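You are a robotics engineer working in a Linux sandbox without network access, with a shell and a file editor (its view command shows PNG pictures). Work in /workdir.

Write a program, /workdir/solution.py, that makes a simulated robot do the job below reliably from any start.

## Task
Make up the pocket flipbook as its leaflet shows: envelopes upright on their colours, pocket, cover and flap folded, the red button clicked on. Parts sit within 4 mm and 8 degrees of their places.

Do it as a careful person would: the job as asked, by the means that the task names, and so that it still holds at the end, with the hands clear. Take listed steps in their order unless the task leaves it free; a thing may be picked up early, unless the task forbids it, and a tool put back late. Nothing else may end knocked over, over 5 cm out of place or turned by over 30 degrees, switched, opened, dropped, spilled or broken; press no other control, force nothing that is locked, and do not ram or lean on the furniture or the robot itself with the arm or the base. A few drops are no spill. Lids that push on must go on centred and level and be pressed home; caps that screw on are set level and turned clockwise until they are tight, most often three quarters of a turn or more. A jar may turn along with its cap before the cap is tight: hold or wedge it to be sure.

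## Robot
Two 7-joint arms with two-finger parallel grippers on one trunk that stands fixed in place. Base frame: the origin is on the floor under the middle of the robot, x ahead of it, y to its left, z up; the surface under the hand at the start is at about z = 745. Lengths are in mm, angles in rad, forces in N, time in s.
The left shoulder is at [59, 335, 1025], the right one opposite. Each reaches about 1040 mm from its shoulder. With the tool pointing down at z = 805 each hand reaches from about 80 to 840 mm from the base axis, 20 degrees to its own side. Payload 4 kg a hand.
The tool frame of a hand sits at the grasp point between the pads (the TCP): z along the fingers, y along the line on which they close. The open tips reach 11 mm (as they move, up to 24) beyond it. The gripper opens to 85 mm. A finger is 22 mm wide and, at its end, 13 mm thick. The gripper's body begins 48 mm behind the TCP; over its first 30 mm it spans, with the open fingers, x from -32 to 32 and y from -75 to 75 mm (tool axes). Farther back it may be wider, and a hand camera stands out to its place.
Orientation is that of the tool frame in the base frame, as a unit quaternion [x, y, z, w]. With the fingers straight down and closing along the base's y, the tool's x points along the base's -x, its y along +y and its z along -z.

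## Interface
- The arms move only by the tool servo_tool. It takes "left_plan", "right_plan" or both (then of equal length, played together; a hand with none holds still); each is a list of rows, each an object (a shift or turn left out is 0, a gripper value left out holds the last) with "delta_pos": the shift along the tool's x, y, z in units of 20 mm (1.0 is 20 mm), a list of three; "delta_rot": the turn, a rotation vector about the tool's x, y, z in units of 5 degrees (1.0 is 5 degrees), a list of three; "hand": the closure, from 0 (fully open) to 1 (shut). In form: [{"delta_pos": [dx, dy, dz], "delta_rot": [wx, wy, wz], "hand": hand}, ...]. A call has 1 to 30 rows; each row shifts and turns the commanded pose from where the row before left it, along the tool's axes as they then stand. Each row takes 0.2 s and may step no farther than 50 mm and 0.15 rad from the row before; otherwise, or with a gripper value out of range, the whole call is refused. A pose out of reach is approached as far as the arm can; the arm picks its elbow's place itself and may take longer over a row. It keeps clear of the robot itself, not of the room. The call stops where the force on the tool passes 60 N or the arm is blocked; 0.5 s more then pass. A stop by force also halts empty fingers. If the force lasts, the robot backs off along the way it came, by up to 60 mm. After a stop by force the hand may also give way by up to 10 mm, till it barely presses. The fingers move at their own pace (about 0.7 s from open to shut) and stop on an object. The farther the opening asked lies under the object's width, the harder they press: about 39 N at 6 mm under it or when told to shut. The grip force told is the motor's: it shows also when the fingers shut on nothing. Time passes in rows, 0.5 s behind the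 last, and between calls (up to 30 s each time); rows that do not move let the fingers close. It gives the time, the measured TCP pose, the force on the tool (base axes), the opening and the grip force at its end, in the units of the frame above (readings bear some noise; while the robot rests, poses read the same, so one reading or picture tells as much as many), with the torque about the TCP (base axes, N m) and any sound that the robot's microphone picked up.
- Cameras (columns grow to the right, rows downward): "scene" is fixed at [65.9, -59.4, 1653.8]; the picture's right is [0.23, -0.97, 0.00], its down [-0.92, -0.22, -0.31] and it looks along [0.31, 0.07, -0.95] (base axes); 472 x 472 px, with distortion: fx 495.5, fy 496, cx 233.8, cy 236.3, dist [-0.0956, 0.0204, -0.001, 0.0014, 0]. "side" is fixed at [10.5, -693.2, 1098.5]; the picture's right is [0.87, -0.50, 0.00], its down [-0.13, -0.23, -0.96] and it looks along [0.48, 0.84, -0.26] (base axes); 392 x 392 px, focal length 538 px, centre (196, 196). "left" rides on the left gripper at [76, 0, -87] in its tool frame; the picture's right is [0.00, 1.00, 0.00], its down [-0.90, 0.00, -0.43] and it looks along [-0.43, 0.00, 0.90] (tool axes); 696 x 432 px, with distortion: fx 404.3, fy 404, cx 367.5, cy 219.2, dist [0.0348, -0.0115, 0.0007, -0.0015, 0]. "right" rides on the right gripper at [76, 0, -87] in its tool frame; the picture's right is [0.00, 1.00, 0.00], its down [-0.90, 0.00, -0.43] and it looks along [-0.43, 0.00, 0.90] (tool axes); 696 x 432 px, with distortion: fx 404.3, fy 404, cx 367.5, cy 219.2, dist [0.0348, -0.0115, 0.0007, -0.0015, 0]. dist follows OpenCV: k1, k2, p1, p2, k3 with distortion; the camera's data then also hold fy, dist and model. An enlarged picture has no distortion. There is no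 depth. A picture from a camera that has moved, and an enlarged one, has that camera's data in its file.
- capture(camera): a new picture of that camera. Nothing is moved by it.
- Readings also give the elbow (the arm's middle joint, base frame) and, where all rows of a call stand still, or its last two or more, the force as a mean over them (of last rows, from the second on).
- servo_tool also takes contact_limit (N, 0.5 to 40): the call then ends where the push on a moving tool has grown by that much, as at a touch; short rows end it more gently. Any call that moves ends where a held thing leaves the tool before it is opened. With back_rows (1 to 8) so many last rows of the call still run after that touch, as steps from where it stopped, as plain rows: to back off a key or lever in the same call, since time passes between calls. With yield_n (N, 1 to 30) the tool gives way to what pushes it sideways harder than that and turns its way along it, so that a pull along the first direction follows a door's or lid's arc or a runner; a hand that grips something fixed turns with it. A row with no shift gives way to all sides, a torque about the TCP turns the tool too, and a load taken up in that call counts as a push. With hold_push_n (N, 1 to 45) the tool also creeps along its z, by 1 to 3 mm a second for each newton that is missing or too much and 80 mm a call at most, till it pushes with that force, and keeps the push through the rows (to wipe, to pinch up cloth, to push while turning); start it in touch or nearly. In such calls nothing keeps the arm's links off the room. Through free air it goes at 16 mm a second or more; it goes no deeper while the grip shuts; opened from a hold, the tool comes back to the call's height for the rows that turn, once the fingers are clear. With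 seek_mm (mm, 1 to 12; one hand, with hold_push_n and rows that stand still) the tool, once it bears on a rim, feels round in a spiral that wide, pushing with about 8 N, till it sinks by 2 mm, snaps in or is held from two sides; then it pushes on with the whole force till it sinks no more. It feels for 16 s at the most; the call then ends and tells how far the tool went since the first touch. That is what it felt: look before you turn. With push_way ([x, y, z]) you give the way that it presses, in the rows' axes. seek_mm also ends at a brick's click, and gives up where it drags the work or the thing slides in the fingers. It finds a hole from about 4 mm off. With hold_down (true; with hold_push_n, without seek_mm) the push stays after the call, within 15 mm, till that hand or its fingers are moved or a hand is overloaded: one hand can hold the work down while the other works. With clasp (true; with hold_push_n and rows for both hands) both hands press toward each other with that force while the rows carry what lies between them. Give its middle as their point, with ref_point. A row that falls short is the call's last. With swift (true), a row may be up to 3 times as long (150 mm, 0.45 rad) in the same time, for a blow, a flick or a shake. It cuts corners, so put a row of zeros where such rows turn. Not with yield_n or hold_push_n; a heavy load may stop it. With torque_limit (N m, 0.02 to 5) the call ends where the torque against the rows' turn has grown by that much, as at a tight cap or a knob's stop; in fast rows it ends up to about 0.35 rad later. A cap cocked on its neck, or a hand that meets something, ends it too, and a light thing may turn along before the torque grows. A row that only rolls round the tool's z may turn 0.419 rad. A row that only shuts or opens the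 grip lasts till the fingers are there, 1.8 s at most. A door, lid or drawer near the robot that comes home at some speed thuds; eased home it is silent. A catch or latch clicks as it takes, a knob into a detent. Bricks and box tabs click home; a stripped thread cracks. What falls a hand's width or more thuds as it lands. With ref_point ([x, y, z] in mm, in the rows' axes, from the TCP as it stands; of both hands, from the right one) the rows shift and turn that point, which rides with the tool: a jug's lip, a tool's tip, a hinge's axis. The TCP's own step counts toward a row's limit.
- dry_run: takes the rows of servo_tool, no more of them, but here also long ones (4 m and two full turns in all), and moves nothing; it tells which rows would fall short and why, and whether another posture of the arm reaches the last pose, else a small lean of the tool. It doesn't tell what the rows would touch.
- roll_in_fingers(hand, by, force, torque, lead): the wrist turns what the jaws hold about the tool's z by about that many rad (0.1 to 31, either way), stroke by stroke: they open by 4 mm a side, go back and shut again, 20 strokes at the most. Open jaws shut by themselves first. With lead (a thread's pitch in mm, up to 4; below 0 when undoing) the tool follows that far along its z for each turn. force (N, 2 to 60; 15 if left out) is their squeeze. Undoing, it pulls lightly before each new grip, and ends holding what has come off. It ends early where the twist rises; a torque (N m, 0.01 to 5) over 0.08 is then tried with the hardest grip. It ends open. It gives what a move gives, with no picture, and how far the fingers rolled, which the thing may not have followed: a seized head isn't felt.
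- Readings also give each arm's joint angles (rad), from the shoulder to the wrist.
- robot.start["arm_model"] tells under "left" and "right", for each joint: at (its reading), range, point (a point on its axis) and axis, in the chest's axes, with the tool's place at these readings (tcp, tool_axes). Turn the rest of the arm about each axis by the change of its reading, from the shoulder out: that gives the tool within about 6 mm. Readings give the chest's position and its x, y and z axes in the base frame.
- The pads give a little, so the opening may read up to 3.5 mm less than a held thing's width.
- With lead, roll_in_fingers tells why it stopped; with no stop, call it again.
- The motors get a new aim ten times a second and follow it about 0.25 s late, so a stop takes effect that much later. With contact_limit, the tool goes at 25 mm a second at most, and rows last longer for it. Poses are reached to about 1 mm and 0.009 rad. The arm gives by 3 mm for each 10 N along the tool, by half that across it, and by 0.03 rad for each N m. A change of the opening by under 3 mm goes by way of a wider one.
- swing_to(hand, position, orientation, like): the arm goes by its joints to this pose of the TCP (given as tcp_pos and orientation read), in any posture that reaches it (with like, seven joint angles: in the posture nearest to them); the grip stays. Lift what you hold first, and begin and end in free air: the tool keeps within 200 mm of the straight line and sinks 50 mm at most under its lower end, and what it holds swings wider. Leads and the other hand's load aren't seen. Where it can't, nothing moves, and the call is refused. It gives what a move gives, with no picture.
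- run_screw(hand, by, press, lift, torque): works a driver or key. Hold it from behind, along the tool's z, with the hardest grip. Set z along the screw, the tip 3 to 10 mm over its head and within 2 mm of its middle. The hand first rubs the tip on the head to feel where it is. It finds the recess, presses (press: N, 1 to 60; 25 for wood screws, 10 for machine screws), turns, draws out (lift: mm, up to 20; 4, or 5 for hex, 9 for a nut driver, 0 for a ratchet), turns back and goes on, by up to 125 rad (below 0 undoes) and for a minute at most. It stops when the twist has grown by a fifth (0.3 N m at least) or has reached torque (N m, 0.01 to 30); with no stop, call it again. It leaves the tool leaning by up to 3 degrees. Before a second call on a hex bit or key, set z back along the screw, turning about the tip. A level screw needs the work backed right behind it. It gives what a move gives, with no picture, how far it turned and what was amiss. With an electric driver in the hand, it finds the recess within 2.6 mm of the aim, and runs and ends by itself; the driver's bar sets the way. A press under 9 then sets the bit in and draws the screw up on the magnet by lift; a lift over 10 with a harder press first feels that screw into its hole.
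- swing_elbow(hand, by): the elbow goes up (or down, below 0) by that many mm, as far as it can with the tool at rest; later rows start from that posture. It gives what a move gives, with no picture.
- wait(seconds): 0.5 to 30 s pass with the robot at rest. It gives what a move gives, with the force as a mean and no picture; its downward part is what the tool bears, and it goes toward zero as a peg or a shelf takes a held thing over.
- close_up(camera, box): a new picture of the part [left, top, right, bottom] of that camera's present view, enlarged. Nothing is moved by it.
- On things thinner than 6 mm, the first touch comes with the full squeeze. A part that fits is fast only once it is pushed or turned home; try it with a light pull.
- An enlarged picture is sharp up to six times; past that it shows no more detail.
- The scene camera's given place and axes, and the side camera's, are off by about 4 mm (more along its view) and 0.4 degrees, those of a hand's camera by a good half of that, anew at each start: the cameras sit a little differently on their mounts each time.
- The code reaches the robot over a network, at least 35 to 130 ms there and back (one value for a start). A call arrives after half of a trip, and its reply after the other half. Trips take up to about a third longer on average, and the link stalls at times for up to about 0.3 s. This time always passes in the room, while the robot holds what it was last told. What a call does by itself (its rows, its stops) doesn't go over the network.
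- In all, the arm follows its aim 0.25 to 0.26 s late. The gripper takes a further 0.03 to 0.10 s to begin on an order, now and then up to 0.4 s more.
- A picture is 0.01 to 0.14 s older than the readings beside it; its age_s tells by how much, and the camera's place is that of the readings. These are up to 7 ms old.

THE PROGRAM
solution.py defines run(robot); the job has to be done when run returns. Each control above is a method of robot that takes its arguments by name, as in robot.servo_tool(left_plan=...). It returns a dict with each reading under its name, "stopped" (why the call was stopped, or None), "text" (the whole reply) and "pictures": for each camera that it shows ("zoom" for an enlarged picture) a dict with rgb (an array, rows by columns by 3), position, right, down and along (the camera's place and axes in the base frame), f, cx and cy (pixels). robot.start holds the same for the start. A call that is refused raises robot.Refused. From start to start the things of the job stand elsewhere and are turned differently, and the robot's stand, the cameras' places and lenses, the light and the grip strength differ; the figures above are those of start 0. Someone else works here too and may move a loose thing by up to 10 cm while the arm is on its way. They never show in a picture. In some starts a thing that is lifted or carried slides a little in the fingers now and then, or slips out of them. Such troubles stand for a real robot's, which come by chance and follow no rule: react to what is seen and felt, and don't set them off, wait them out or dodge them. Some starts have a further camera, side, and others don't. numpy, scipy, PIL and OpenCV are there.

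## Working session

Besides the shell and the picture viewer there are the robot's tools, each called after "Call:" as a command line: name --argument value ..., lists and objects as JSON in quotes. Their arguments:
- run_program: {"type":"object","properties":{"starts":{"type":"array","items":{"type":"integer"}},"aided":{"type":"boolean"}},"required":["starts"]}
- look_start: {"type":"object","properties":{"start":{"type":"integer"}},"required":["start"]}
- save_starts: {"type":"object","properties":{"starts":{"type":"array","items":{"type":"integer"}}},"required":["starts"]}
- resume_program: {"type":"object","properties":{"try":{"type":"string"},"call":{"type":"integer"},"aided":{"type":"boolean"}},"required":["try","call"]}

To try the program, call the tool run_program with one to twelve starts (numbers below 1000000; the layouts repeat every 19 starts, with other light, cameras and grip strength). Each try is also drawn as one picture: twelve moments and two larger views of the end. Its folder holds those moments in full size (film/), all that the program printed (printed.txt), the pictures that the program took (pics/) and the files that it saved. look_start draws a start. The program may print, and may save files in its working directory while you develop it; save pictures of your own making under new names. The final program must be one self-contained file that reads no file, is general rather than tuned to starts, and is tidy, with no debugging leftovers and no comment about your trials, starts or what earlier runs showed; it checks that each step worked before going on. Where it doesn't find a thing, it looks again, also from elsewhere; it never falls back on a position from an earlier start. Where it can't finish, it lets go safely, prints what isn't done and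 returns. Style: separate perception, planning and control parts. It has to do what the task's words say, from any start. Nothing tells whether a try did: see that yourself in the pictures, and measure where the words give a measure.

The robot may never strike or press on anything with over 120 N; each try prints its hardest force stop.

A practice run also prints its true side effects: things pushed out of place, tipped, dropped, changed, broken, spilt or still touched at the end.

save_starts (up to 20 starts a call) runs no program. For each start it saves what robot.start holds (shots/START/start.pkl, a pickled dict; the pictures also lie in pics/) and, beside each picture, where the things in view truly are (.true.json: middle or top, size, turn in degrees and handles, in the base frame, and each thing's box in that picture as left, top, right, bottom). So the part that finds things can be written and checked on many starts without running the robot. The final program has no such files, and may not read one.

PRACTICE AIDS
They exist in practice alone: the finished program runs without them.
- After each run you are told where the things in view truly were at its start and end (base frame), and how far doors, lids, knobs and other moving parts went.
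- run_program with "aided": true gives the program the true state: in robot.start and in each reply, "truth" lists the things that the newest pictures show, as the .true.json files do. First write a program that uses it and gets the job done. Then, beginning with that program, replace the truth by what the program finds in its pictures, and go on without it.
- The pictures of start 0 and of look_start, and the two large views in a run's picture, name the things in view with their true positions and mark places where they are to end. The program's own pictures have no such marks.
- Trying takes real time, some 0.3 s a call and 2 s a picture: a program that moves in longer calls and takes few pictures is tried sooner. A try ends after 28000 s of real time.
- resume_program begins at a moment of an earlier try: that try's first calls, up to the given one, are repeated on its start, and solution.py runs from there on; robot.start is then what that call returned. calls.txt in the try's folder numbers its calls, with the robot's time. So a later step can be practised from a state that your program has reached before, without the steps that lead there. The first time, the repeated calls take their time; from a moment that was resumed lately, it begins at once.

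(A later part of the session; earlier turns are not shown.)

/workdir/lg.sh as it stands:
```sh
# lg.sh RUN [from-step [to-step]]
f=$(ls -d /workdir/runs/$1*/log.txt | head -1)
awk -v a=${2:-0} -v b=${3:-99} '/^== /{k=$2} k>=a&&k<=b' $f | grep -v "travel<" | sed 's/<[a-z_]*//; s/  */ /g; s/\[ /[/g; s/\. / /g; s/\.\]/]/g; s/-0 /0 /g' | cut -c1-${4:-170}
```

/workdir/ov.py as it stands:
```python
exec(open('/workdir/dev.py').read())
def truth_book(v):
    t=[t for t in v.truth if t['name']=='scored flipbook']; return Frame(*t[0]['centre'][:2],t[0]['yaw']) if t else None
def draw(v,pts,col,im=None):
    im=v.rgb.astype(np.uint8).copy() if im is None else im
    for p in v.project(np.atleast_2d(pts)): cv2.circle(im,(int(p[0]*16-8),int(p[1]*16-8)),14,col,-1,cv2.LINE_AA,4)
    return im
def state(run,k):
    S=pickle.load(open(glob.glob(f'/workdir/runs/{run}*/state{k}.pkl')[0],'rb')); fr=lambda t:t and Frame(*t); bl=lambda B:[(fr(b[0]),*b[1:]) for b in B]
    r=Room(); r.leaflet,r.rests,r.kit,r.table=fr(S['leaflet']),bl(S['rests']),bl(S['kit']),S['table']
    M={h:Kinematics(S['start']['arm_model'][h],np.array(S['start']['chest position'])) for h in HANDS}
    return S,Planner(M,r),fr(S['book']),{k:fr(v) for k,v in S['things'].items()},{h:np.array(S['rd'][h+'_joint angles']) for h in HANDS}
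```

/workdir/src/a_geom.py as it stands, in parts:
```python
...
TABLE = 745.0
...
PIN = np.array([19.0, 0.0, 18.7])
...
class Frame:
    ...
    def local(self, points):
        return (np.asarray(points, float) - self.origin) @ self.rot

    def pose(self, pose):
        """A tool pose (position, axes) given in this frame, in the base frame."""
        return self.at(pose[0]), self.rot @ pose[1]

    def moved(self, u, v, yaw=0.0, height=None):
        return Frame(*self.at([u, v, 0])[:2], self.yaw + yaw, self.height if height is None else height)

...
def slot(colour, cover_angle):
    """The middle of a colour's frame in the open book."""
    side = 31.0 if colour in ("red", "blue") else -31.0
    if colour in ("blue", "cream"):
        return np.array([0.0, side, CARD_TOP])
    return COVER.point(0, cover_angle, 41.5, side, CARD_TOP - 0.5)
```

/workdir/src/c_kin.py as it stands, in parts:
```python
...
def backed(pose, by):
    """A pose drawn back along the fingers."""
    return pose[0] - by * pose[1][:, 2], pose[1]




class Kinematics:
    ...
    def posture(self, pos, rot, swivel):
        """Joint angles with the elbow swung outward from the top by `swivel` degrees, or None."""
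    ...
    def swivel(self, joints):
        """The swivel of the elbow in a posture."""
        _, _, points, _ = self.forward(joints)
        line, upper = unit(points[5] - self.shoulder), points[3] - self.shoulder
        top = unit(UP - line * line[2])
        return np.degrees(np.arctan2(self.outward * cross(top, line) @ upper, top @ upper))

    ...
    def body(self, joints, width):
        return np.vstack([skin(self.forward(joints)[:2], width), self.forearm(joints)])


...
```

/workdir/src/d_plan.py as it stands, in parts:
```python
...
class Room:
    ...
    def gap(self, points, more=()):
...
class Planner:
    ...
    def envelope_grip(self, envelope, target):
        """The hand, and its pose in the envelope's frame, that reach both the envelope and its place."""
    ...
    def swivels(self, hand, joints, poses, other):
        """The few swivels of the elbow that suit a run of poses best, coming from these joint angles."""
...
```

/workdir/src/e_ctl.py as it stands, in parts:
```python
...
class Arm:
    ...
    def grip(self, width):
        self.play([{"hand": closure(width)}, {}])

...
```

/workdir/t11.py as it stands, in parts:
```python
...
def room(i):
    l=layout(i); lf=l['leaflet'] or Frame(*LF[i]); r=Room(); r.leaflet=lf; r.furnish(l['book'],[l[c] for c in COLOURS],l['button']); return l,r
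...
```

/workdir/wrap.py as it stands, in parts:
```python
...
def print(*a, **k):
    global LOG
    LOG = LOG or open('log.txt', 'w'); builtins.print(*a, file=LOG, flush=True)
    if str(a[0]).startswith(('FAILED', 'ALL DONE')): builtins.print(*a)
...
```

Call:
run_program --starts '[38,20,21,25,27,28,29,30,33,34,36,37]' --aided true

```text
start 38: the program ran to its end; ended at 532 s after 287 calls; force stops 0; side effects: none; picture: runs/053_start38/film.png
truly, at the start (base frame, mm): scored flipbook middle [326.0, 0.0, 755.0], turned -69.0 degrees; hook-backed envelope middle [450.0, 196.0, 759.0], turned -83.0 degrees; hook-backed envelope middle [347.0, -198.0, 759.0], turned -85.0 degrees; hook-backed envelope middle [432.0, -190.0, 759.0], turned -85.0 degrees; hook-backed envelope middle [365.0, 186.0, 759.0], turned -83.0 degrees; closure button middle [485.0, 4.0, 751.0], turned -83.0 degrees; envelope rest middle [407.0, 191.0, 751.0], turned 7.0 degrees; snowy roof middle [372.0, 298.0, 775.0], turned -90.0 degrees; window wall middle [469.0, 330.0, 780.0], turned -90.0 degrees; tall fir half middle [531.0, 310.0, 797.0], turned -90.0 degrees; envelope rest middle [390.0, -194.0, 751.0], turned 5.0 degrees; pocket flipbook leaflet middle [636.0, 41.0, 878.0], turned -89.0 degrees; scored flipbook closure flap middle [351.0, -66.0, 752.0], turned to 22.0 degrees (shut 90.0, open 0.0); scored flipbook cover middle [292.0, 87.0, 751.0], turned to 6.9 degrees (shut 90.0, open 0.0); scored flipbook wing middle [344.0, -45.0, 746.0], turned to -0.0 degrees (shut 90.0, open 0.0); gable wall middle [531.0, 394.0, 806.0], turned -90.0 degrees
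truly, at the end (base frame, mm): scored flipbook middle [351.0, -18.0, 755.0], turned -76.0 degrees; hook-backed envelope middle [381.0, -10.0, 750.0], turned 104.0 degrees; hook-backed envelope middle [322.0, -25.0, 753.0], turned 103.0 degrees; hook-backed envelope middle [382.0, -9.0, 748.0], turned -76.0 degrees; hook-backed envelope middle [323.0, -24.0, 748.0], turned -76.0 degrees; closure button middle [356.0, -37.0, 764.0], turned -24.0 degrees; door wall middle [469.0, 498.0, 796.0], turned -90.0 degrees; short fir half middle [469.0, 414.0, 785.0], turned -90.0 degrees; snowy roof middle [372.0, 298.0, 775.0], turned -90.0 degrees; village base middle [300.0, 530.0, 754.0], turned -90.0 degrees; window wall middle [469.0, 330.0, 780.0], turned -90.0 degrees; gable wall middle [531.0, 394.0, 806.0], turned -90.0 degrees; battery tea light middle [270.0, 305.0, 763.0], turned -90.0 degrees; window wall middle [469.0, 582.0, 790.0], turned -90.0 degrees; window wall middle [531.0, 478.0, 790.0], turned -90.0 degrees; tall fir half middle [531.0, 310.0, 797.0], turned -90.0 degrees
truly, parts that move: scored flipbook closure flap turns from 90 (shut) to 0 (open) degrees: 22 at the start, -0.4 to 86 on the way, 83.5 at the end; scored flipbook cover turns from 90 (shut) to 0 (open) degrees: 6.9 at the start, 2.8 to 81.3 on the way, 81 at the end; scored flipbook wing turns from 90 (shut) to 0 (open) degrees: -0 at the start, -2 to 95.9 on the way, 95.5 at the end; scored flipbook spine turns from 90 (shut) to 0 (open) degrees: -0 at the start, -3.2 to 101.1 on the way, 98.7 at the end; scored flipbook gusset turns from 90 (shut) to 0 (open) degrees: -0 at the start, -0 to 47.1 on the way, 44.6 at the end; scored flipbook pocket turns from 90 (shut) to 0 (open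) degrees: 20 at the start, 19.2 to 155.1 on the way, 132.2 at the end
ALL DONE 287 531.3

start 20: the program ran to its end; ended at 605 s after 326 calls; force stops 0; side effects: none; picture: runs/053_start20/film.png
truly, at the start (base frame, mm): scored flipbook middle [380.0, -39.0, 755.0], turned -78.0 degrees; hook-backed envelope middle [354.0, 173.0, 759.0], turned -82.0 degrees; hook-backed envelope middle [367.0, -174.0, 759.0], turned -81.0 degrees; hook-backed envelope middle [452.0, -160.0, 759.0], turned -81.0 degrees; hook-backed envelope middle [269.0, 162.0, 759.0], turned -82.0 degrees; closure button middle [488.0, -29.0, 751.0], turned -103.0 degrees; tall fir half middle [531.0, 310.0, 797.0], turned -90.0 degrees; pocket flipbook leaflet middle [643.0, 15.0, 878.0], turned -89.0 degrees; window wall middle [469.0, 330.0, 780.0], turned -90.0 degrees; snowy roof middle [372.0, 298.0, 775.0], turned -90.0 degrees; gable wall middle [531.0, 394.0, 806.0], turned -90.0 degrees; scored flipbook cover middle [362.0, 52.0, 751.0], turned to 6.9 degrees (shut 90.0, open 0.0); envelope rest middle [409.0, -167.0, 751.0], turned 9.0 degrees; envelope rest middle [312.0, 168.0, 751.0], turned 8.0 degrees; short fir half middle [469.0, 414.0, 785.0], turned -90.0 degrees; scored flipbook closure flap middle [395.0, -108.0, 752.0], turned to 22.0 degrees (shut 90.0, open 0.0)
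truly, at the end (base frame, mm): scored flipbook middle [381.0, -28.0, 755.0], turned -86.0 degrees; hook-backed envelope middle [412.0, -26.0, 750.0], turned 94.0 degrees; hook-backed envelope middle [351.0, -30.0, 753.0], turned 94.0 degrees; hook-backed envelope middle [414.0, -25.0, 748.0], turned -86.0 degrees; hook-backed envelope middle [353.0, -31.0, 748.0], turned -86.0 degrees; closure button middle [383.0, -47.0, 764.0], turned -142.0 degrees; short fir half middle [469.0, 414.0, 785.0], turned -90.0 degrees; door wall middle [469.0, 498.0, 796.0], turned -90.0 degrees; snowy roof middle [372.0, 298.0, 775.0], turned -90.0 degrees; village base middle [300.0, 530.0, 754.0], turned -90.0 degrees; window wall middle [469.0, 330.0, 780.0], turned -90.0 degrees; gable wall middle [531.0, 394.0, 806.0], turned -90.0 degrees; battery tea light middle [270.0, 305.0, 763.0], turned -90.0 degrees; window wall middle [531.0, 478.0, 790.0], turned -90.0 degrees; tall fir half middle [531.0, 310.0, 797.0], turned -90.0 degrees; card holder middle [500.0, 530.0, 752.0], turned -90.0 degrees
truly, parts that move: scored flipbook cover turns from 90 (shut) to 0 (open) degrees: 6.9 at the start, 0.4 to 81.5 on the way, 81 at the end; scored flipbook closure flap turns from 90 (shut) to 0 (open) degrees: 22 at the start, -0.3 to 86.1 on the way, 83.5 at the end; scored flipbook spine turns from 90 (shut) to 0 (open) degrees: -0 at the start, -2.8 to 105.4 on the way, 98.7 at the end; scored flipbook gusset turns from 90 (shut) to 0 (open) degrees: -0 at the start, -0 to 45.5 on the way, 43.3 at the end; scored flipbook wing turns from 90 (shut) to 0 (open) degrees: -0 at the start, -2 to 96.1 on the way, 95.5 at the end; scored flipbook pocket turns from 90 (shut) to 0 (open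) degrees: 20 at the start, 20 to 156.4 on the way, 133.3 at the end
ALL DONE 326 605.2

start 21: the program ran to its end; ended at 605 s after 312 calls; force stops 0; side effects: none; picture: runs/053_start21/film.png
truly, at the start (base frame, mm): scored flipbook middle [360.0, -34.0, 755.0], turned -102.0 degrees; hook-backed envelope middle [371.0, 179.0, 759.0], turned -90.0 degrees; hook-backed envelope middle [322.0, -186.0, 759.0], turned -90.0 degrees; hook-backed envelope middle [408.0, -186.0, 759.0], turned -90.0 degrees; hook-backed envelope middle [285.0, 180.0, 759.0], turned -90.0 degrees; closure button middle [268.0, -116.0, 751.0], turned 43.0 degrees; tall fir half middle [531.0, 310.0, 797.0], turned -90.0 degrees; window wall middle [469.0, 330.0, 780.0], turned -90.0 degrees; gable wall middle [531.0, 394.0, 806.0], turned -90.0 degrees; pocket flipbook leaflet middle [570.0, -16.0, 878.0], turned -95.0 degrees; snowy roof middle [372.0, 298.0, 775.0], turned -90.0 degrees; envelope rest middle [365.0, -186.0, 751.0], turned 0.0 degrees; short fir half middle [469.0, 414.0, 785.0], turned -90.0 degrees; scored flipbook closure flap middle [345.0, -102.0, 752.0], turned to 22.0 degrees (shut 90.0, open 0.0); scored flipbook wing middle [350.0, -81.0, 746.0], turned to -0.0 degrees (shut 90.0, open 0.0); envelope rest middle [328.0, 179.0, 751.0], turned 0.0 degrees
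truly, at the end (base frame, mm): scored flipbook middle [369.0, -30.0, 755.0], turned -96.0 degrees; hook-backed envelope middle [400.0, -31.0, 750.0], turned 84.0 degrees; hook-backed envelope middle [342.0, 5.0, 791.0], turned 84.0 degrees; hook-backed envelope middle [399.0, -33.0, 748.0], turned -96.0 degrees; hook-backed envelope middle [338.0, -27.0, 748.0], turned -96.0 degrees; closure button middle [465.0, 104.0, 751.0], turned 43.0 degrees; short fir half middle [469.0, 414.0, 785.0], turned -90.0 degrees; door wall middle [469.0, 498.0, 796.0], turned -90.0 degrees; snowy roof middle [372.0, 298.0, 775.0], turned -90.0 degrees; village base middle [300.0, 530.0, 754.0], turned -90.0 degrees; window wall middle [469.0, 330.0, 780.0], turned -90.0 degrees; battery tea light middle [270.0, 305.0, 763.0], turned -90.0 degrees; gable wall middle [531.0, 394.0, 806.0], turned -90.0 degrees; window wall middle [531.0, 478.0, 790.0], turned -90.0 degrees; tall fir half middle [531.0, 310.0, 797.0], turned -90.0 degrees; card holder middle [500.0, 530.0, 752.0], turned -90.0 degrees
truly, parts that move: scored flipbook closure flap turns from 90 (shut) to 0 (open) degrees: 22 at the start, -0.4 to 82.9 on the way, 48.1 at the end; scored flipbook wing turns from 90 (shut) to 0 (open) degrees: -0 at the start, -1.8 to 98.8 on the way, 57 at the end; scored flipbook spine turns from 90 (shut) to 0 (open) degrees: -0 at the start, -3.2 to 96 on the way, 58 at the end; scored flipbook cover turns from 90 (shut) to 0 (open) degrees: 6.9 at the start, 2.8 to 87.3 on the way, 52 at the end; scored flipbook gusset turns from 90 (shut) to 0 (open) degrees: -0 at the start, -0 to 48.6 on the way, 26.7 at the end; scored flipbook pocket turns from 90 (shut) to 0 (open) degrees: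 20 at the start, 20 to 154.5 on the way, 82.7 at the end
FAILED the button the button did not click on

start 25: the program ran to its end; ended at 563 s after 304 calls; force stops 0; side effects: none; picture: runs/053_start25/film.png
truly, at the start (base frame, mm): scored flipbook middle [456.0, 78.0, 755.0], turned -67.0 degrees; hook-backed envelope middle [435.0, 290.0, 759.0], turned -93.0 degrees; hook-backed envelope middle [393.0, -70.0, 759.0], turned -85.0 degrees; hook-backed envelope middle [478.0, -63.0, 759.0], turned -85.0 degrees; hook-backed envelope middle [349.0, 294.0, 759.0], turned -93.0 degrees; closure button middle [369.0, -136.0, 751.0], turned 19.0 degrees; snowy roof middle [422.0, 398.0, 775.0], turned -90.0 degrees; envelope rest middle [392.0, 292.0, 751.0], turned -3.0 degrees; window wall middle [519.0, 430.0, 780.0], turned -90.0 degrees; envelope rest middle [435.0, -66.0, 751.0], turned 5.0 degrees; scored flipbook pocket middle [388.0, 37.0, 751.0], turned to 20.0 degrees (shut 90.0, open 0.0); tall fir half middle [581.0, 410.0, 797.0], turned -90.0 degrees; scored flipbook cover middle [420.0, 164.0, 751.0], turned to 6.9 degrees (shut 90.0, open 0.0); scored flipbook gusset middle [399.0, 54.0, 746.0], turned to -0.0 degrees (shut 90.0, open 0.0); scored flipbook closure flap middle [483.0, 13.0, 752.0], turned to 22.0 degrees (shut 90.0, open 0.0); scored flipbook wing middle [475.0, 33.0, 746.0], turned to -0.0 degrees (shut 90.0, open 0.0)
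truly, at the end (base frame, mm): scored flipbook middle [456.0, 80.0, 755.0], turned -68.0 degrees; hook-backed envelope middle [486.0, 90.0, 750.0], turned 112.0 degrees; hook-backed envelope middle [428.0, 68.0, 753.0], turned 112.0 degrees; hook-backed envelope middle [486.0, 92.0, 748.0], turned -68.0 degrees; hook-backed envelope middle [430.0, 69.0, 748.0], turned -68.0 degrees; closure button middle [464.0, 62.0, 764.0], turned 9.0 degrees; snowy roof middle [422.0, 398.0, 775.0], turned -90.0 degrees; battery tea light middle [320.0, 405.0, 763.0], turned -90.0 degrees; window wall middle [519.0, 430.0, 780.0], turned -90.0 degrees; envelope rest middle [392.0, 292.0, 751.0], turned -3.0 degrees; short fir half middle [519.0, 514.0, 785.0], turned -90.0 degrees; village base middle [350.0, 630.0, 754.0], turned -90.0 degrees; gable wall middle [581.0, 494.0, 806.0], turned -90.0 degrees; door wall middle [519.0, 598.0, 796.0], turned -90.0 degrees; tall fir half middle [581.0, 410.0, 797.0], turned -90.0 degrees; window wall middle [581.0, 578.0, 790.0], turned -90.0 degrees
truly, parts that move: scored flipbook pocket turns from 90 (shut) to 0 (open) degrees: 20 at the start, 20 to 156.4 on the way, 132.2 at the end; scored flipbook cover turns from 90 (shut) to 0 (open) degrees: 6.9 at the start, 2.8 to 80.5 on the way, 80 at the end; scored flipbook gusset turns from 90 (shut) to 0 (open) degrees: -0 at the start, -0 to 48.3 on the way, 44.6 at the end; scored flipbook closure flap turns from 90 (shut) to 0 (open) degrees: 22 at the start, -0.2 to 86 on the way, 84.3 at the end; scored flipbook wing turns from 90 (shut) to 0 (open) degrees: -0 at the start, -1.8 to 95.2 on the way, 94.7 at the end; scored flipbook spine turns from 90 (shut) to 0 (open) degrees: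 -0 at the start, -3.2 to 108.4 on the way, 99.6 at the end
ALL DONE 304 562.6

start 27: the program ran to its end; ended at 270 s after 100 calls; force stops 0; side effects: none; picture: runs/053_start27/film.png
truly, at the start (base frame, mm): scored flipbook middle [342.0, -61.0, 755.0], turned -105.0 degrees; hook-backed envelope middle [364.0, 118.0, 759.0], turned -103.0 degrees; hook-backed envelope middle [304.0, -246.0, 759.0], turned -89.0 degrees; hook-backed envelope middle [390.0, -245.0, 759.0], turned -89.0 degrees; hook-backed envelope middle [280.0, 137.0, 759.0], turned -103.0 degrees; closure button middle [303.0, -178.0, 751.0], turned -86.0 degrees; tall fir half middle [531.0, 260.0, 797.0], turned -90.0 degrees; window wall middle [469.0, 280.0, 780.0], turned -90.0 degrees; pocket flipbook leaflet middle [636.0, -38.0, 878.0], turned -86.0 degrees; gable wall middle [531.0, 344.0, 806.0], turned -90.0 degrees; snowy roof middle [372.0, 248.0, 775.0], turned -90.0 degrees; envelope rest middle [347.0, -246.0, 751.0], turned 1.0 degrees; short fir half middle [469.0, 364.0, 785.0], turned -90.0 degrees; scored flipbook cover middle [366.0, 29.0, 751.0], turned to 6.9 degrees (shut 90.0, open 0.0); envelope rest middle [322.0, 128.0, 751.0], turned -13.0 degrees; scored flipbook closure flap middle [325.0, -129.0, 752.0], turned to 22.0 degrees (shut 90.0, open 0.0)
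truly, at the end (base frame, mm): scored flipbook middle [379.0, -59.0, 755.0], turned -95.0 degrees; hook-backed envelope middle [418.0, 31.0, 749.0], turned -95.0 degrees; hook-backed envelope middle [304.0, -246.0, 759.0], turned -89.0 degrees; hook-backed envelope middle [390.0, -245.0, 759.0], turned -89.0 degrees; hook-backed envelope middle [280.0, 137.0, 759.0], turned -103.0 degrees; closure button middle [471.0, 21.0, 751.0], turned -85.0 degrees; door wall middle [469.0, 448.0, 796.0], turned -90.0 degrees; village base middle [300.0, 480.0, 754.0], turned -90.0 degrees; short fir half middle [469.0, 364.0, 785.0], turned -90.0 degrees; window wall middle [469.0, 532.0, 790.0], turned -90.0 degrees; window wall middle [531.0, 428.0, 790.0], turned -90.0 degrees; gable wall middle [531.0, 344.0, 806.0], turned -90.0 degrees; snowy roof middle [372.0, 248.0, 775.0], turned -90.0 degrees; window wall middle [469.0, 280.0, 780.0], turned -90.0 degrees; gable wall middle [531.0, 512.0, 796.0], turned -90.0 degrees; card holder middle [500.0, 480.0, 752.0], turned -90.0 degrees
truly, parts that move: scored flipbook cover turns from 90 (shut) to 0 (open) degrees: 6.9 at the start, 3.3 to 6.9 on the way, 4 at the end; scored flipbook closure flap turns from 90 (shut) to 0 (open) degrees: 22 at the start, 22 to 22 on the way, 22 at the end; scored flipbook spine turns from 90 (shut) to 0 (open) degrees: -0 at the start, -2.8 to 0.2 on the way, -2.5 at the end; scored flipbook gusset turns from 90 (shut) to 0 (open) degrees: -0 at the start, -0 to 0.4 on the way, 0.4 at the end; scored flipbook wing turns from 90 (shut) to 0 (open) degrees: -0 at the start, -0 to 0.4 on the way, 0.4 at the end; scored flipbook pocket turns from 90 (shut) to 0 (open) degrees: 20 at the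 start, 20 to 20 on the way, 20 at the end
FAILED the cream envelope the left arm found no free way

start 28: the program ran to its end; ended at 198 s after 69 calls; force stops 0; side effects: none; picture: runs/053_start28/film.png
truly, at the start (base frame, mm): scored flipbook middle [387.0, 105.0, 755.0], turned -99.0 degrees; hook-backed envelope middle [418.0, 290.0, 759.0], turned -99.0 degrees; hook-backed envelope middle [325.0, -104.0, 759.0], turned -74.0 degrees; hook-backed envelope middle [408.0, -80.0, 759.0], turned -74.0 degrees; hook-backed envelope middle [333.0, 304.0, 759.0], turned -99.0 degrees; closure button middle [489.0, 64.0, 751.0], turned -100.0 degrees; scored flipbook closure flap middle [376.0, 35.0, 752.0], turned to 22.0 degrees (shut 90.0, open 0.0); envelope rest middle [366.0, -92.0, 751.0], turned 16.0 degrees; scored flipbook wing middle [379.0, 57.0, 746.0], turned to -0.0 degrees (shut 90.0, open 0.0); scored flipbook pocket middle [307.0, 105.0, 751.0], turned to 20.0 degrees (shut 90.0, open 0.0); scored flipbook gusset middle [325.0, 114.0, 746.0], turned to -0.0 degrees (shut 90.0, open 0.0); window wall middle [519.0, 430.0, 780.0], turned -90.0 degrees; snowy roof middle [422.0, 398.0, 775.0], turned -90.0 degrees; scored flipbook spine middle [394.0, 152.0, 746.0], turned to -0.0 degrees (shut 90.0, open 0.0); tall fir half middle [581.0, 410.0, 797.0], turned -90.0 degrees; gable wall middle [581.0, 494.0, 806.0], turned -90.0 degrees
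truly, at the end (base frame, mm): scored flipbook middle [386.0, 97.0, 755.0], turned -98.0 degrees; hook-backed envelope middle [432.0, 186.0, 749.0], turned -98.0 degrees; hook-backed envelope middle [325.0, -104.0, 759.0], turned -74.0 degrees; hook-backed envelope middle [408.0, -80.0, 759.0], turned -74.0 degrees; hook-backed envelope middle [333.0, 304.0, 759.0], turned -99.0 degrees; closure button middle [489.0, 64.0, 751.0], turned -100.0 degrees; snowy roof middle [422.0, 398.0, 775.0], turned -90.0 degrees; battery tea light middle [320.0, 405.0, 763.0], turned -90.0 degrees; window wall middle [519.0, 430.0, 780.0], turned -90.0 degrees; envelope rest middle [376.0, 297.0, 751.0], turned -9.0 degrees; village base middle [350.0, 630.0, 754.0], turned -90.0 degrees; tall fir half middle [581.0, 410.0, 797.0], turned -90.0 degrees; scored flipbook cover middle [400.0, 190.0, 747.0], turned to 4.0 degrees (shut 90.0, open 0.0); card holder middle [550.0, 630.0, 752.0], turned -90.0 degrees; scored flipbook spine middle [393.0, 144.0, 746.0], turned to -2.6 degrees (shut 90.0, open 0.0); scored flipbook gusset middle [324.0, 106.0, 746.0], turned to 0.4 degrees (shut 90.0, open 0.0)
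truly, parts that move: scored flipbook closure flap turns from 90 (shut) to 0 (open) degrees: 22 at the start, 22 to 22 on the way, 22 at the end; scored flipbook wing turns from 90 (shut) to 0 (open) degrees: -0 at the start, -0 to 0.2 on the way, 0.2 at the end; scored flipbook pocket turns from 90 (shut) to 0 (open) degrees: 20 at the start, 20 to 20 on the way, 20 at the end; scored flipbook gusset turns from 90 (shut) to 0 (open) degrees: -0 at the start, -0 to 0.4 on the way, 0.4 at the end; scored flipbook spine turns from 90 (shut) to 0 (open) degrees: -0 at the start, -2.7 to 0.2 on the way, -2.6 at the end; scored flipbook cover turns from 90 (shut) to 0 (open) degrees: 6.9 at the start, 3.6 to 6.9 on the way, 4 at the end
FAILED the cream envelope the left arm found no free way

start 29: the program ran to its end; ended at 550 s after 300 calls; force stops 0; side effects: none; picture: runs/053_start29/film.png
truly, at the start (base frame, mm): scored flipbook middle [428.0, 43.0, 755.0], turned -67.0 degrees; hook-backed envelope middle [527.0, 235.0, 759.0], turned -103.0 degrees; hook-backed envelope middle [409.0, -123.0, 759.0], turned -86.0 degrees; hook-backed envelope middle [495.0, -117.0, 759.0], turned -86.0 degrees; hook-backed envelope middle [443.0, 255.0, 759.0], turned -103.0 degrees; closure button middle [338.0, -78.0, 751.0], turned -162.0 degrees; envelope rest middle [452.0, -120.0, 751.0], turned 4.0 degrees; scored flipbook closure flap middle [455.0, -22.0, 752.0], turned to 22.0 degrees (shut 90.0, open 0.0); scored flipbook wing middle [447.0, -2.0, 746.0], turned to -0.0 degrees (shut 90.0, open 0.0); scored flipbook pocket middle [360.0, 3.0, 751.0], turned to 20.0 degrees (shut 90.0, open 0.0); scored flipbook cover middle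 [393.0, 129.0, 751.0], turned to 6.9 degrees (shut 90.0, open 0.0); envelope rest middle [485.0, 245.0, 751.0], turned -13.0 degrees; snowy roof middle [472.0, 348.0, 775.0], turned -90.0 degrees; scored flipbook gusset middle [371.0, 19.0, 746.0], turned to -0.0 degrees (shut 90.0, open 0.0); scored flipbook spine middle [410.0, 87.0, 746.0], turned to -0.0 degrees (shut 90.0, open 0.0); battery tea light middle [370.0, 355.0, 763.0], turned -90.0 degrees
truly, at the end (base frame, mm): scored flipbook middle [427.0, 38.0, 755.0], turned -68.0 degrees; hook-backed envelope middle [457.0, 48.0, 750.0], turned 112.0 degrees; hook-backed envelope middle [399.0, 27.0, 753.0], turned 111.0 degrees; hook-backed envelope middle [457.0, 51.0, 748.0], turned -68.0 degrees; hook-backed envelope middle [398.0, 26.0, 748.0], turned -68.0 degrees; closure button middle [434.0, 20.0, 764.0], turned -169.0 degrees; battery tea light middle [370.0, 355.0, 763.0], turned -90.0 degrees; snowy roof middle [472.0, 348.0, 775.0], turned -90.0 degrees; village base middle [400.0, 580.0, 754.0], turned -90.0 degrees; short fir half middle [569.0, 464.0, 785.0], turned -90.0 degrees; window wall middle [569.0, 380.0, 780.0], turned -90.0 degrees; door wall middle [569.0, 548.0, 796.0], turned -90.0 degrees; envelope rest middle [485.0, 245.0, 751.0], turned -13.0 degrees; gable wall middle [631.0, 444.0, 806.0], turned -90.0 degrees; tall fir half middle [631.0, 360.0, 797.0], turned -90.0 degrees; card holder middle [600.0, 580.0, 752.0], turned -90.0 degrees
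truly, parts that move: scored flipbook closure flap turns from 90 (shut) to 0 (open) degrees: 22 at the start, -0.3 to 86 on the way, 84.3 at the end; scored flipbook wing turns from 90 (shut) to 0 (open) degrees: -0 at the start, -1.7 to 95.2 on the way, 94.7 at the end; scored flipbook pocket turns from 90 (shut) to 0 (open) degrees: 20 at the start, 20 to 154.2 on the way, 129.6 at the end; scored flipbook cover turns from 90 (shut) to 0 (open) degrees: 6.9 at the start, 2.9 to 80.6 on the way, 80 at the end; scored flipbook gusset turns from 90 (shut) to 0 (open) degrees: -0 at the start, -0 to 48.7 on the way, 47.3 at the end; scored flipbook spine turns from 90 (shut) to 0 (open) degrees: -0 at the start, -3.2 to 108.3 on the way, 99.6 at the end
ALL DONE 300 550.2

start 30: the program ran to its end; ended at 216 s after 76 calls; force stops 0; side effects: none; picture: runs/053_start30/film.png
truly, at the start (base frame, mm): scored flipbook middle [373.0, -65.0, 755.0], turned -92.0 degrees; hook-backed envelope middle [446.0, 160.0, 759.0], turned -91.0 degrees; hook-backed envelope middle [263.0, -203.0, 759.0], turned -93.0 degrees; hook-backed envelope middle [349.0, -208.0, 759.0], turned -93.0 degrees; hook-backed envelope middle [360.0, 162.0, 759.0], turned -91.0 degrees; closure button middle [480.0, 88.0, 751.0], turned -111.0 degrees; envelope rest middle [403.0, 161.0, 751.0], turned -1.0 degrees; pocket flipbook leaflet middle [658.0, 9.0, 878.0], turned -76.0 degrees; scored flipbook cover middle [375.0, 29.0, 751.0], turned to 6.9 degrees (shut 90.0, open 0.0); scored flipbook closure flap middle [370.0, -135.0, 752.0], turned to 22.0 degrees (shut 90.0, open 0.0); envelope rest middle [306.0, -206.0, 751.0], turned -3.0 degrees; scored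 flipbook wing middle [371.0, -113.0, 746.0], turned to -0.0 degrees (shut 90.0, open 0.0); scored flipbook spine middle [374.0, -17.0, 746.0], turned to -0.0 degrees (shut 90.0, open 0.0); tall fir half middle [531.0, 310.0, 797.0], turned -90.0 degrees; snowy roof middle [372.0, 298.0, 775.0], turned -90.0 degrees; window wall middle [469.0, 330.0, 780.0], turned -90.0 degrees
truly, at the end (base frame, mm): scored flipbook middle [374.0, -47.0, 755.0], turned -92.0 degrees; hook-backed envelope middle [407.0, 44.0, 749.0], turned -91.0 degrees; hook-backed envelope middle [263.0, -203.0, 759.0], turned -93.0 degrees; hook-backed envelope middle [349.0, -208.0, 759.0], turned -93.0 degrees; hook-backed envelope middle [360.0, 162.0, 759.0], turned -91.0 degrees; closure button middle [480.0, 88.0, 751.0], turned -111.0 degrees; short fir half middle [469.0, 414.0, 785.0], turned -90.0 degrees; door wall middle [469.0, 498.0, 796.0], turned -90.0 degrees; snowy roof middle [372.0, 298.0, 775.0], turned -90.0 degrees; village base middle [300.0, 530.0, 754.0], turned -90.0 degrees; window wall middle [469.0, 330.0, 780.0], turned -90.0 degrees; gable wall middle [531.0, 394.0, 806.0], turned -90.0 degrees; battery tea light middle [270.0, 305.0, 763.0], turned -90.0 degrees; window wall middle [469.0, 582.0, 790.0], turned -90.0 degrees; window wall middle [531.0, 478.0, 790.0], turned -90.0 degrees; tall fir half middle [531.0, 310.0, 797.0], turned -90.0 degrees
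truly, parts that move: scored flipbook cover turns from 90 (shut) to 0 (open) degrees: 6.9 at the start, 3.2 to 6.9 on the way, 4 at the end; scored flipbook closure flap turns from 90 (shut) to 0 (open) degrees: 22 at the start, 22 to 22 on the way, 22 at the end; scored flipbook wing turns from 90 (shut) to 0 (open) degrees: -0 at the start, -0 to 0.3 on the way, 0.3 at the end; scored flipbook spine turns from 90 (shut) to 0 (open) degrees: -0 at the start, -2.9 to 0.2 on the way, -2.5 at the end; scored flipbook gusset turns from 90 (shut) to 0 (open) degrees: -0 at the start, -0 to 0.4 on the way, 0.4 at the end; scored flipbook pocket turns from 90 (shut) to 0 (open) degrees: 20 at the start, 20 to 20 on the way, 20 at the end
FAILED the cream envelope the left arm found no free way

start 33: the program ran to its end; ended at 529 s after 297 calls; force stops 0; side effects: none; picture: runs/053_start33/film.png
truly, at the start (base frame, mm): scored flipbook middle [382.0, -55.0, 755.0], turned -86.0 degrees; hook-backed envelope middle [420.0, 162.0, 759.0], turned -96.0 degrees; hook-backed envelope middle [269.0, -161.0, 759.0], turned -114.0 degrees; hook-backed envelope middle [347.0, -196.0, 759.0], turned -114.0 degrees; hook-backed envelope middle [335.0, 170.0, 759.0], turned -96.0 degrees; closure button middle [237.0, 56.0, 751.0], turned -135.0 degrees; envelope rest middle [377.0, 166.0, 751.0], turned -6.0 degrees; snowy roof middle [372.0, 298.0, 775.0], turned -90.0 degrees; scored flipbook closure flap middle [387.0, -125.0, 752.0], turned to 22.0 degrees (shut 90.0, open 0.0); window wall middle [469.0, 330.0, 780.0], turned -90.0 degrees; tall fir half middle [531.0, 310.0, 797.0], turned -90.0 degrees; scored flipbook wing middle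 [386.0, -103.0, 746.0], turned to -0.0 degrees (shut 90.0, open 0.0); envelope rest middle [308.0, -179.0, 751.0], turned -24.0 degrees; scored flipbook cover middle [376.0, 38.0, 751.0], turned to 6.9 degrees (shut 90.0, open 0.0); scored flipbook pocket middle [304.0, -72.0, 751.0], turned to 20.0 degrees (shut 90.0, open 0.0); gable wall middle [531.0, 394.0, 806.0], turned -90.0 degrees
truly, at the end (base frame, mm): scored flipbook middle [384.0, -53.0, 755.0], turned -86.0 degrees; hook-backed envelope middle [416.0, -51.0, 750.0], turned 94.0 degrees; hook-backed envelope middle [351.0, -23.0, 792.0], turned 94.0 degrees; hook-backed envelope middle [416.0, -51.0, 748.0], turned -86.0 degrees; hook-backed envelope middle [354.0, -55.0, 748.0], turned -87.0 degrees; closure button middle [237.0, 57.0, 751.0], turned -136.0 degrees; door wall middle [469.0, 498.0, 796.0], turned -90.0 degrees; short fir half middle [469.0, 414.0, 785.0], turned -90.0 degrees; snowy roof middle [372.0, 298.0, 775.0], turned -90.0 degrees; village base middle [300.0, 530.0, 754.0], turned -90.0 degrees; window wall middle [469.0, 330.0, 780.0], turned -90.0 degrees; battery tea light middle [270.0, 305.0, 763.0], turned -90.0 degrees; gable wall middle [531.0, 394.0, 806.0], turned -90.0 degrees; window wall middle [469.0, 582.0, 790.0], turned -90.0 degrees; window wall middle [531.0, 478.0, 790.0], turned -90.0 degrees; tall fir half middle [531.0, 310.0, 797.0], turned -90.0 degrees
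truly, parts that move: scored flipbook closure flap turns from 90 (shut) to 0 (open) degrees: 22 at the start, -0.3 to 86 on the way, 49.7 at the end; scored flipbook wing turns from 90 (shut) to 0 (open) degrees: -0 at the start, -2.2 to 95.5 on the way, 55.8 at the end; scored flipbook cover turns from 90 (shut) to 0 (open) degrees: 6.9 at the start, 2.9 to 80.9 on the way, 49 at the end; scored flipbook pocket turns from 90 (shut) to 0 (open) degrees: 20 at the start, 20 to 154.5 on the way, 82.5 at the end; scored flipbook spine turns from 90 (shut) to 0 (open) degrees: -0 at the start, -3.2 to 99.8 on the way, 60.5 at the end; scored flipbook gusset turns from 90 (shut) to 0 (open) degrees: -0 at the start, -0 to 47 on the way, 25.8 at the end
FAILED the button the left arm found no free way

start 34: the program ran to its end; ended at 599 s after 298 calls; force stops 0; side effects: none; picture: runs/053_start34/film.png
truly, at the start (base frame, mm): scored flipbook middle [430.0, -76.0, 755.0], turned -97.0 degrees; hook-backed envelope middle [520.0, 108.0, 759.0], turned -87.0 degrees; hook-backed envelope middle [309.0, -249.0, 759.0], turned -97.0 degrees; hook-backed envelope middle [394.0, -259.0, 759.0], turned -97.0 degrees; hook-backed envelope middle [434.0, 103.0, 759.0], turned -87.0 degrees; closure button middle [529.0, -309.0, 751.0], turned 77.0 degrees; tall fir half middle [581.0, 210.0, 797.0], turned -90.0 degrees; window wall middle [519.0, 230.0, 780.0], turned -90.0 degrees; snowy roof middle [422.0, 198.0, 775.0], turned -90.0 degrees; gable wall middle [581.0, 294.0, 806.0], turned -90.0 degrees; envelope rest middle [477.0, 105.0, 751.0], turned 3.0 degrees; short fir half middle [519.0, 314.0, 785.0], turned -90.0 degrees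; scored flipbook cover middle [442.0, 16.0, 751.0], turned to 6.9 degrees (shut 90.0, open 0.0); pocket flipbook leaflet middle [670.0, -72.0, 878.0], turned -91.0 degrees; scored flipbook spine middle [436.0, -29.0, 746.0], turned to -0.0 degrees (shut 90.0, open 0.0); window wall middle [581.0, 378.0, 790.0], turned -90.0 degrees
truly, at the end (base frame, mm): scored flipbook middle [431.0, -87.0, 755.0], turned -98.0 degrees; hook-backed envelope middle [461.0, -91.0, 750.0], turned 82.0 degrees; hook-backed envelope middle [403.0, -82.0, 753.0], turned 82.0 degrees; hook-backed envelope middle [463.0, -91.0, 748.0], turned -98.0 degrees; hook-backed envelope middle [402.0, -83.0, 748.0], turned -98.0 degrees; closure button middle [429.0, -106.0, 764.0], turned 129.0 degrees; village base middle [350.0, 430.0, 754.0], turned -90.0 degrees; door wall middle [519.0, 398.0, 796.0], turned -90.0 degrees; window wall middle [519.0, 482.0, 790.0], turned -90.0 degrees; envelope rest middle [352.0, -254.0, 751.0], turned -7.0 degrees; short fir half middle [519.0, 314.0, 785.0], turned -90.0 degrees; gable wall middle [581.0, 462.0, 796.0], turned -90.0 degrees; window wall middle [581.0, 378.0, 790.0], turned -90.0 degrees; card holder middle [550.0, 430.0, 752.0], turned -90.0 degrees; battery tea light middle [320.0, 205.0, 763.0], turned -90.0 degrees; snowy roof middle [422.0, 198.0, 775.0], turned -90.0 degrees
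truly, parts that move: scored flipbook cover turns from 90 (shut) to 0 (open) degrees: 6.9 at the start, 2.9 to 82.7 on the way, 80 at the end; scored flipbook spine turns from 90 (shut) to 0 (open) degrees: -0 at the start, -3.2 to 100 on the way, 99.7 at the end; scored flipbook closure flap turns from 90 (shut) to 0 (open) degrees: 22 at the start, -0.4 to 94.9 on the way, 92.8 at the end; scored flipbook wing turns from 90 (shut) to 0 (open) degrees: -0 at the start, -1.9 to 86.5 on the way, 86.2 at the end; scored flipbook gusset turns from 90 (shut) to 0 (open) degrees: -0 at the start, -0 to 46.4 on the way, 44.1 at the end; scored flipbook pocket turns from 90 (shut) to 0 (open) degrees: 20 at the start, 19.9 to 155 on the way, 132.5 at the end
ALL DONE 298 598.4

start 36: the program ran to its end; ended at 148 s after 51 calls; force stops 0; side effects: none; picture: runs/053_start36/film.png
truly, at the start (base frame, mm): scored flipbook middle [437.0, -16.0, 755.0], turned -104.0 degrees; hook-backed envelope middle [440.0, 177.0, 759.0], turned -70.0 degrees; hook-backed envelope middle [452.0, -202.0, 759.0], turned -75.0 degrees; hook-backed envelope middle [535.0, -180.0, 759.0], turned -75.0 degrees; hook-backed envelope middle [360.0, 147.0, 759.0], turned -70.0 degrees; closure button middle [317.0, -11.0, 751.0], turned 150.0 degrees; snowy roof middle [472.0, 298.0, 775.0], turned -90.0 degrees; window wall middle [569.0, 330.0, 780.0], turned -90.0 degrees; scored flipbook cover middle [459.0, 75.0, 751.0], turned to 6.9 degrees (shut 90.0, open 0.0); envelope rest middle [400.0, 162.0, 751.0], turned 20.0 degrees; tall fir half middle [631.0, 310.0, 797.0], turned -90.0 degrees; envelope rest middle [493.0, -191.0, 751.0], turned 15.0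 degrees; scored flipbook spine middle [448.0, 31.0, 746.0], turned to -0.0 degrees (shut 90.0, open 0.0); pocket flipbook leaflet middle [710.0, 7.0, 878.0], turned -88.0 degrees; battery tea light middle [370.0, 305.0, 763.0], turned -90.0 degrees; gable wall middle [631.0, 394.0, 806.0], turned -90.0 degrees
truly, at the end (base frame, mm): scored flipbook middle [437.0, -16.0, 755.0], turned -104.0 degrees; hook-backed envelope middle [440.0, 177.0, 759.0], turned -70.0 degrees; hook-backed envelope middle [452.0, -202.0, 759.0], turned -75.0 degrees; hook-backed envelope middle [535.0, -180.0, 759.0], turned -75.0 degrees; hook-backed envelope middle [360.0, 147.0, 759.0], turned -70.0 degrees; closure button middle [540.0, 48.0, 751.0], turned 150.0 degrees; village base middle [400.0, 530.0, 754.0], turned -90.0 degrees; battery tea light middle [370.0, 305.0, 763.0], turned -90.0 degrees; snowy roof middle [472.0, 298.0, 775.0], turned -90.0 degrees; door wall middle [569.0, 498.0, 796.0], turned -90.0 degrees; short fir half middle [569.0, 414.0, 785.0], turned -90.0 degrees; window wall middle [569.0, 330.0, 780.0], turned -90.0 degrees; window wall middle [569.0, 582.0, 790.0], turned -90.0 degrees; gable wall middle [631.0, 394.0, 806.0], turned -90.0 degrees; window wall middle [631.0, 478.0, 790.0], turned -90.0 degrees; envelope rest middle [400.0, 162.0, 751.0], turned 20.0 degrees
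truly, parts that move: scored flipbook cover turns from 90 (shut) to 0 (open) degrees: 6.9 at the start, 6.9 to 6.9 on the way, 6.9 at the end; scored flipbook spine turns from 90 (shut) to 0 (open) degrees: -0 at the start, -0 to -0 on the way, -0 at the end; scored flipbook closure flap turns from 90 (shut) to 0 (open) degrees: 22 at the start, 22 to 22 on the way, 22 at the end; scored flipbook wing turns from 90 (shut) to 0 (open) degrees: -0 at the start, -0 to -0 on the way, -0 at the end; scored flipbook gusset turns from 90 (shut) to 0 (open) degrees: -0 at the start, -0 to -0 on the way, -0 at the end; scored flipbook pocket turns from 90 (shut) to 0 (open) degrees: 20 at the start, 20 to 20 on the way, 20 at the end
FAILED the red envelope the left arm found no free way

start 37: the program ran to its end; ended at 199 s after 83 calls; force stops 0; side effects: none; picture: runs/053_start37/film.png
truly, at the start (base frame, mm): scored flipbook middle [354.0, -19.0, 755.0], turned -94.0 degrees; hook-backed envelope middle [424.0, 174.0, 759.0], turned -109.0 degrees; hook-backed envelope middle [359.0, -179.0, 759.0], turned -101.0 degrees; hook-backed envelope middle [444.0, -196.0, 759.0], turned -101.0 degrees; hook-backed envelope middle [342.0, 201.0, 759.0], turned -109.0 degrees; closure button middle [248.0, -142.0, 751.0], turned -127.0 degrees; tall fir half middle [531.0, 310.0, 797.0], turned -90.0 degrees; window wall middle [469.0, 330.0, 780.0], turned -90.0 degrees; envelope rest middle [383.0, 188.0, 751.0], turned -19.0 degrees; snowy roof middle [372.0, 298.0, 775.0], turned -90.0 degrees; gable wall middle [531.0, 394.0, 806.0], turned -90.0 degrees; pocket flipbook leaflet middle [639.0, -14.0, 878.0], turned -90.0 degrees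; envelope rest middle [402.0, -188.0, 751.0], turned -11.0 degrees; scored flipbook cover middle [359.0, 74.0, 751.0], turned to 6.9 degrees (shut 90.0, open 0.0); short fir half middle [469.0, 414.0, 785.0], turned -90.0 degrees; scored flipbook spine middle [357.0, 29.0, 746.0], turned to -0.0 degrees (shut 90.0, open 0.0)
truly, at the end (base frame, mm): scored flipbook middle [360.0, -20.0, 755.0], turned -94.0 degrees; hook-backed envelope middle [398.0, 70.0, 749.0], turned -93.0 degrees; hook-backed envelope middle [359.0, -179.0, 759.0], turned -101.0 degrees; hook-backed envelope middle [444.0, -196.0, 759.0], turned -101.0 degrees; hook-backed envelope middle [342.0, 201.0, 759.0], turned -109.0 degrees; closure button middle [451.0, 62.0, 751.0], turned -127.0 degrees; door wall middle [469.0, 498.0, 796.0], turned -90.0 degrees; short fir half middle [469.0, 414.0, 785.0], turned -90.0 degrees; snowy roof middle [372.0, 298.0, 775.0], turned -90.0 degrees; village base middle [300.0, 530.0, 754.0], turned -90.0 degrees; window wall middle [469.0, 330.0, 780.0], turned -90.0 degrees; gable wall middle [531.0, 394.0, 806.0], turned -90.0 degrees; battery tea light middle [270.0, 305.0, 763.0], turned -90.0 degrees; window wall middle [469.0, 582.0, 790.0], turned -90.0 degrees; window wall middle [531.0, 478.0, 790.0], turned -90.0 degrees; tall fir half middle [531.0, 310.0, 797.0], turned -90.0 degrees
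truly, parts that move: scored flipbook cover turns from 90 (shut) to 0 (open) degrees: 6.9 at the start, 3.4 to 6.9 on the way, 4.1 at the end; scored flipbook spine turns from 90 (shut) to 0 (open) degrees: -0 at the start, -2.8 to 0.2 on the way, -2.5 at the end; scored flipbook gusset turns from 90 (shut) to 0 (open) degrees: -0 at the start, -0 to 0.3 on the way, 0.3 at the end; scored flipbook wing turns from 90 (shut) to 0 (open) degrees: -0 at the start, -0 to 0.2 on the way, 0.2 at the end; scored flipbook pocket turns from 90 (shut) to 0 (open) degrees: 20 at the start, 20 to 20 on the way, 20 at the end; scored flipbook closure flap turns from 90 (shut) to 0 (open) degrees: 22 at the start, 22 to 22 on the way, 22 at the end
FAILED the cream envelope the left arm found no free way
```

```bash
cd /workdir; for s in 28 36; do sh lg.sh 053_start$s | tail -4; done; sh lg.sh 053_start21 9;  sh lg.sh 053_start33 9; grep -h "NOT still\|shows_" runs/053*/log.txt | sed 's/^ *[0-9]*//' | sort | uniq -c; cat > /tmp/a.py <<'E'
exec(open('/workdir/ov.py').read())
S,P,book,things,J=state('053_start28',3)
L,R=P.models['left'],P.models['right']
other=cKDTree(R.body(J['right'],0))
u,v,z=slot('cream',4); tgt=book.moved(u,v,0,z)
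hand,g=P.envelope_grip(things['cream'],tgt); grip=things['cream'].pose(g)
poses=[backed(grip,75),grip,tgt.pose(g)]
print(hand,P.swivels('left',J['left'],poses,other),L.swivel(J['left']),J['left'])
def cl(q):
    p=L.body(q,74)[::4]; return (round(P.room.gap(p)),round(P.room.gap(p,P.room.kit)),round(p[:,2].min()-TABLE-PIN[2]),round(other.query(p)[0].min()))
print(cl(J['left']),cl(L.posture(*poses[0],30)), P.room.kit[0][0].local(grip[0]))
E
python /tmp/a.py
```

```text
 63 press_envelope l press [-93.8 31.5 3.5] F [-2 -2 9] w0.1/20
== 3 the cream envelope @call 64 t=190
FAILED the cream envelope the left arm found no free way
 # failed g0 p20 s-3 c4 w0 f22 [-0.3 -0.3] 0.1 0
 button_place [-84.9 84.4] None
== 2 the red envelope @call 47 t=139
FAILED the red envelope the left arm found no free way
 # failed g0 p20 s0 c7 w0 f22 [0.6 -0.5] -0.3 0
== 9 the button @call 272 t=531
 277 see button True (465.5,104.7,0.0,h0) err [-0.5 -0.7] 43.0
 283 see button True (465.0,104.7,0.0,h0) err [0 -0.7] 43.0
 289 see button True (465.1,104.2,0.0,h0) err [-0.1 -0.2] 43.0
 295 see button True (465.0,104.0,0.0,h0) err [0 -0] 43.0
 301 see button True (465.0,104.3,0.0,h0) err [0 -0.3] 43.0
FAILED the button the button did not click on
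 # failed g49 p129 s96 c84 w98 f83 [-2.6 1.5] -1.5 0
== 9 the button @call 232 t=482
 237 see button True (236.8,57.4,0.0,h0) err [0.2 -1.4] -135.0
 242 take l grip [-122.3 -140.4 4.8] F [-1 0 0] w17.7/33
 refused swing_to it found no way there; nothing moved
 refused swing_to it found no way there; nothing moved
 refused swing_to it found no way there; nothing moved
 refused swing_to it found no way there; nothing moved
 refused swing_to it found no way there; nothing moved
 refused swing_to it found no way there; nothing moved
 refused swing_to it found no way there; nothing moved
 refused swing_to it found no way there; nothing moved
 refused swing_to it found no way there; nothing moved
 refused swing_to it found no way there; nothing moved
 refused swing_to it found no way there; nothing moved
 refused swing_to it found no way there; nothing moved
 refused swing_to it found no way there; nothing moved
 refused swing_to it found no way there; nothing moved
 refused swing_to it found no way there; nothing moved
 refused swing_to it found no way there; nothing moved
 refused swing_to it found no way there; nothing moved
 refused swing_to it found no way there; nothing moved
 refused swing_to it found no way there; nothing moved
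 refused swing_to it found no way there; nothing moved
 refused swing_to it found no way there; nothing moved
 refused swing_to it found no way there; nothing moved
 refused swing_to it found no way there; nothing moved
 refused swing_to it found no way there; nothing moved
 refused swing_to it found no way there; nothing moved
 refused swing_to it found no way there; nothing moved
 refused swing_to it found no way there; nothing moved
 refused swing_to it found no way there; nothing moved
 refused swing_to it found no way there; nothing moved
 refused swing_to it found no way there; nothing moved
 refused swing_to it found no way there; nothing moved
 refused swing_to it found no way there; nothing moved
 refused swing_to it found no way there; nothing moved
 refused swing_to it found no way there; nothing moved
 refused swing_to it found no way there; nothing moved
 refused swing_to it found no way there; nothing moved
 refused swing_to it found no way there; nothing moved
 refused swing_to it found no way there; nothing moved
 refused swing_to it found no way there; nothing moved
 refused swing_to it found no way there; nothing moved
 refused swing_to it found no way there; nothing moved
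 refused swing_to it found no way there; nothing moved
FAILED the button the left arm found no free way
 # failed g47 p131 s99 c81 w96 f86 [-1.7 1 ] -0.0 0
 291 let_go l touch True [-122.1 -139.7 4.9] F [0 1 0] w17.7/33
 292 release l grip [-122.3 -139.8 5.5] F [0 0 0] w27.6/0
     12 shows_book_shut True
      7 shows_pocket_folded True
left [30, 40, 50] 32.41472870767529 [-0.21  0.73 -0.86  1.97  0.78  0.81  2.18]
(55, 55, 39, 498) (84, 0, 77, 594) [249.41 -91.69  30.23]
```

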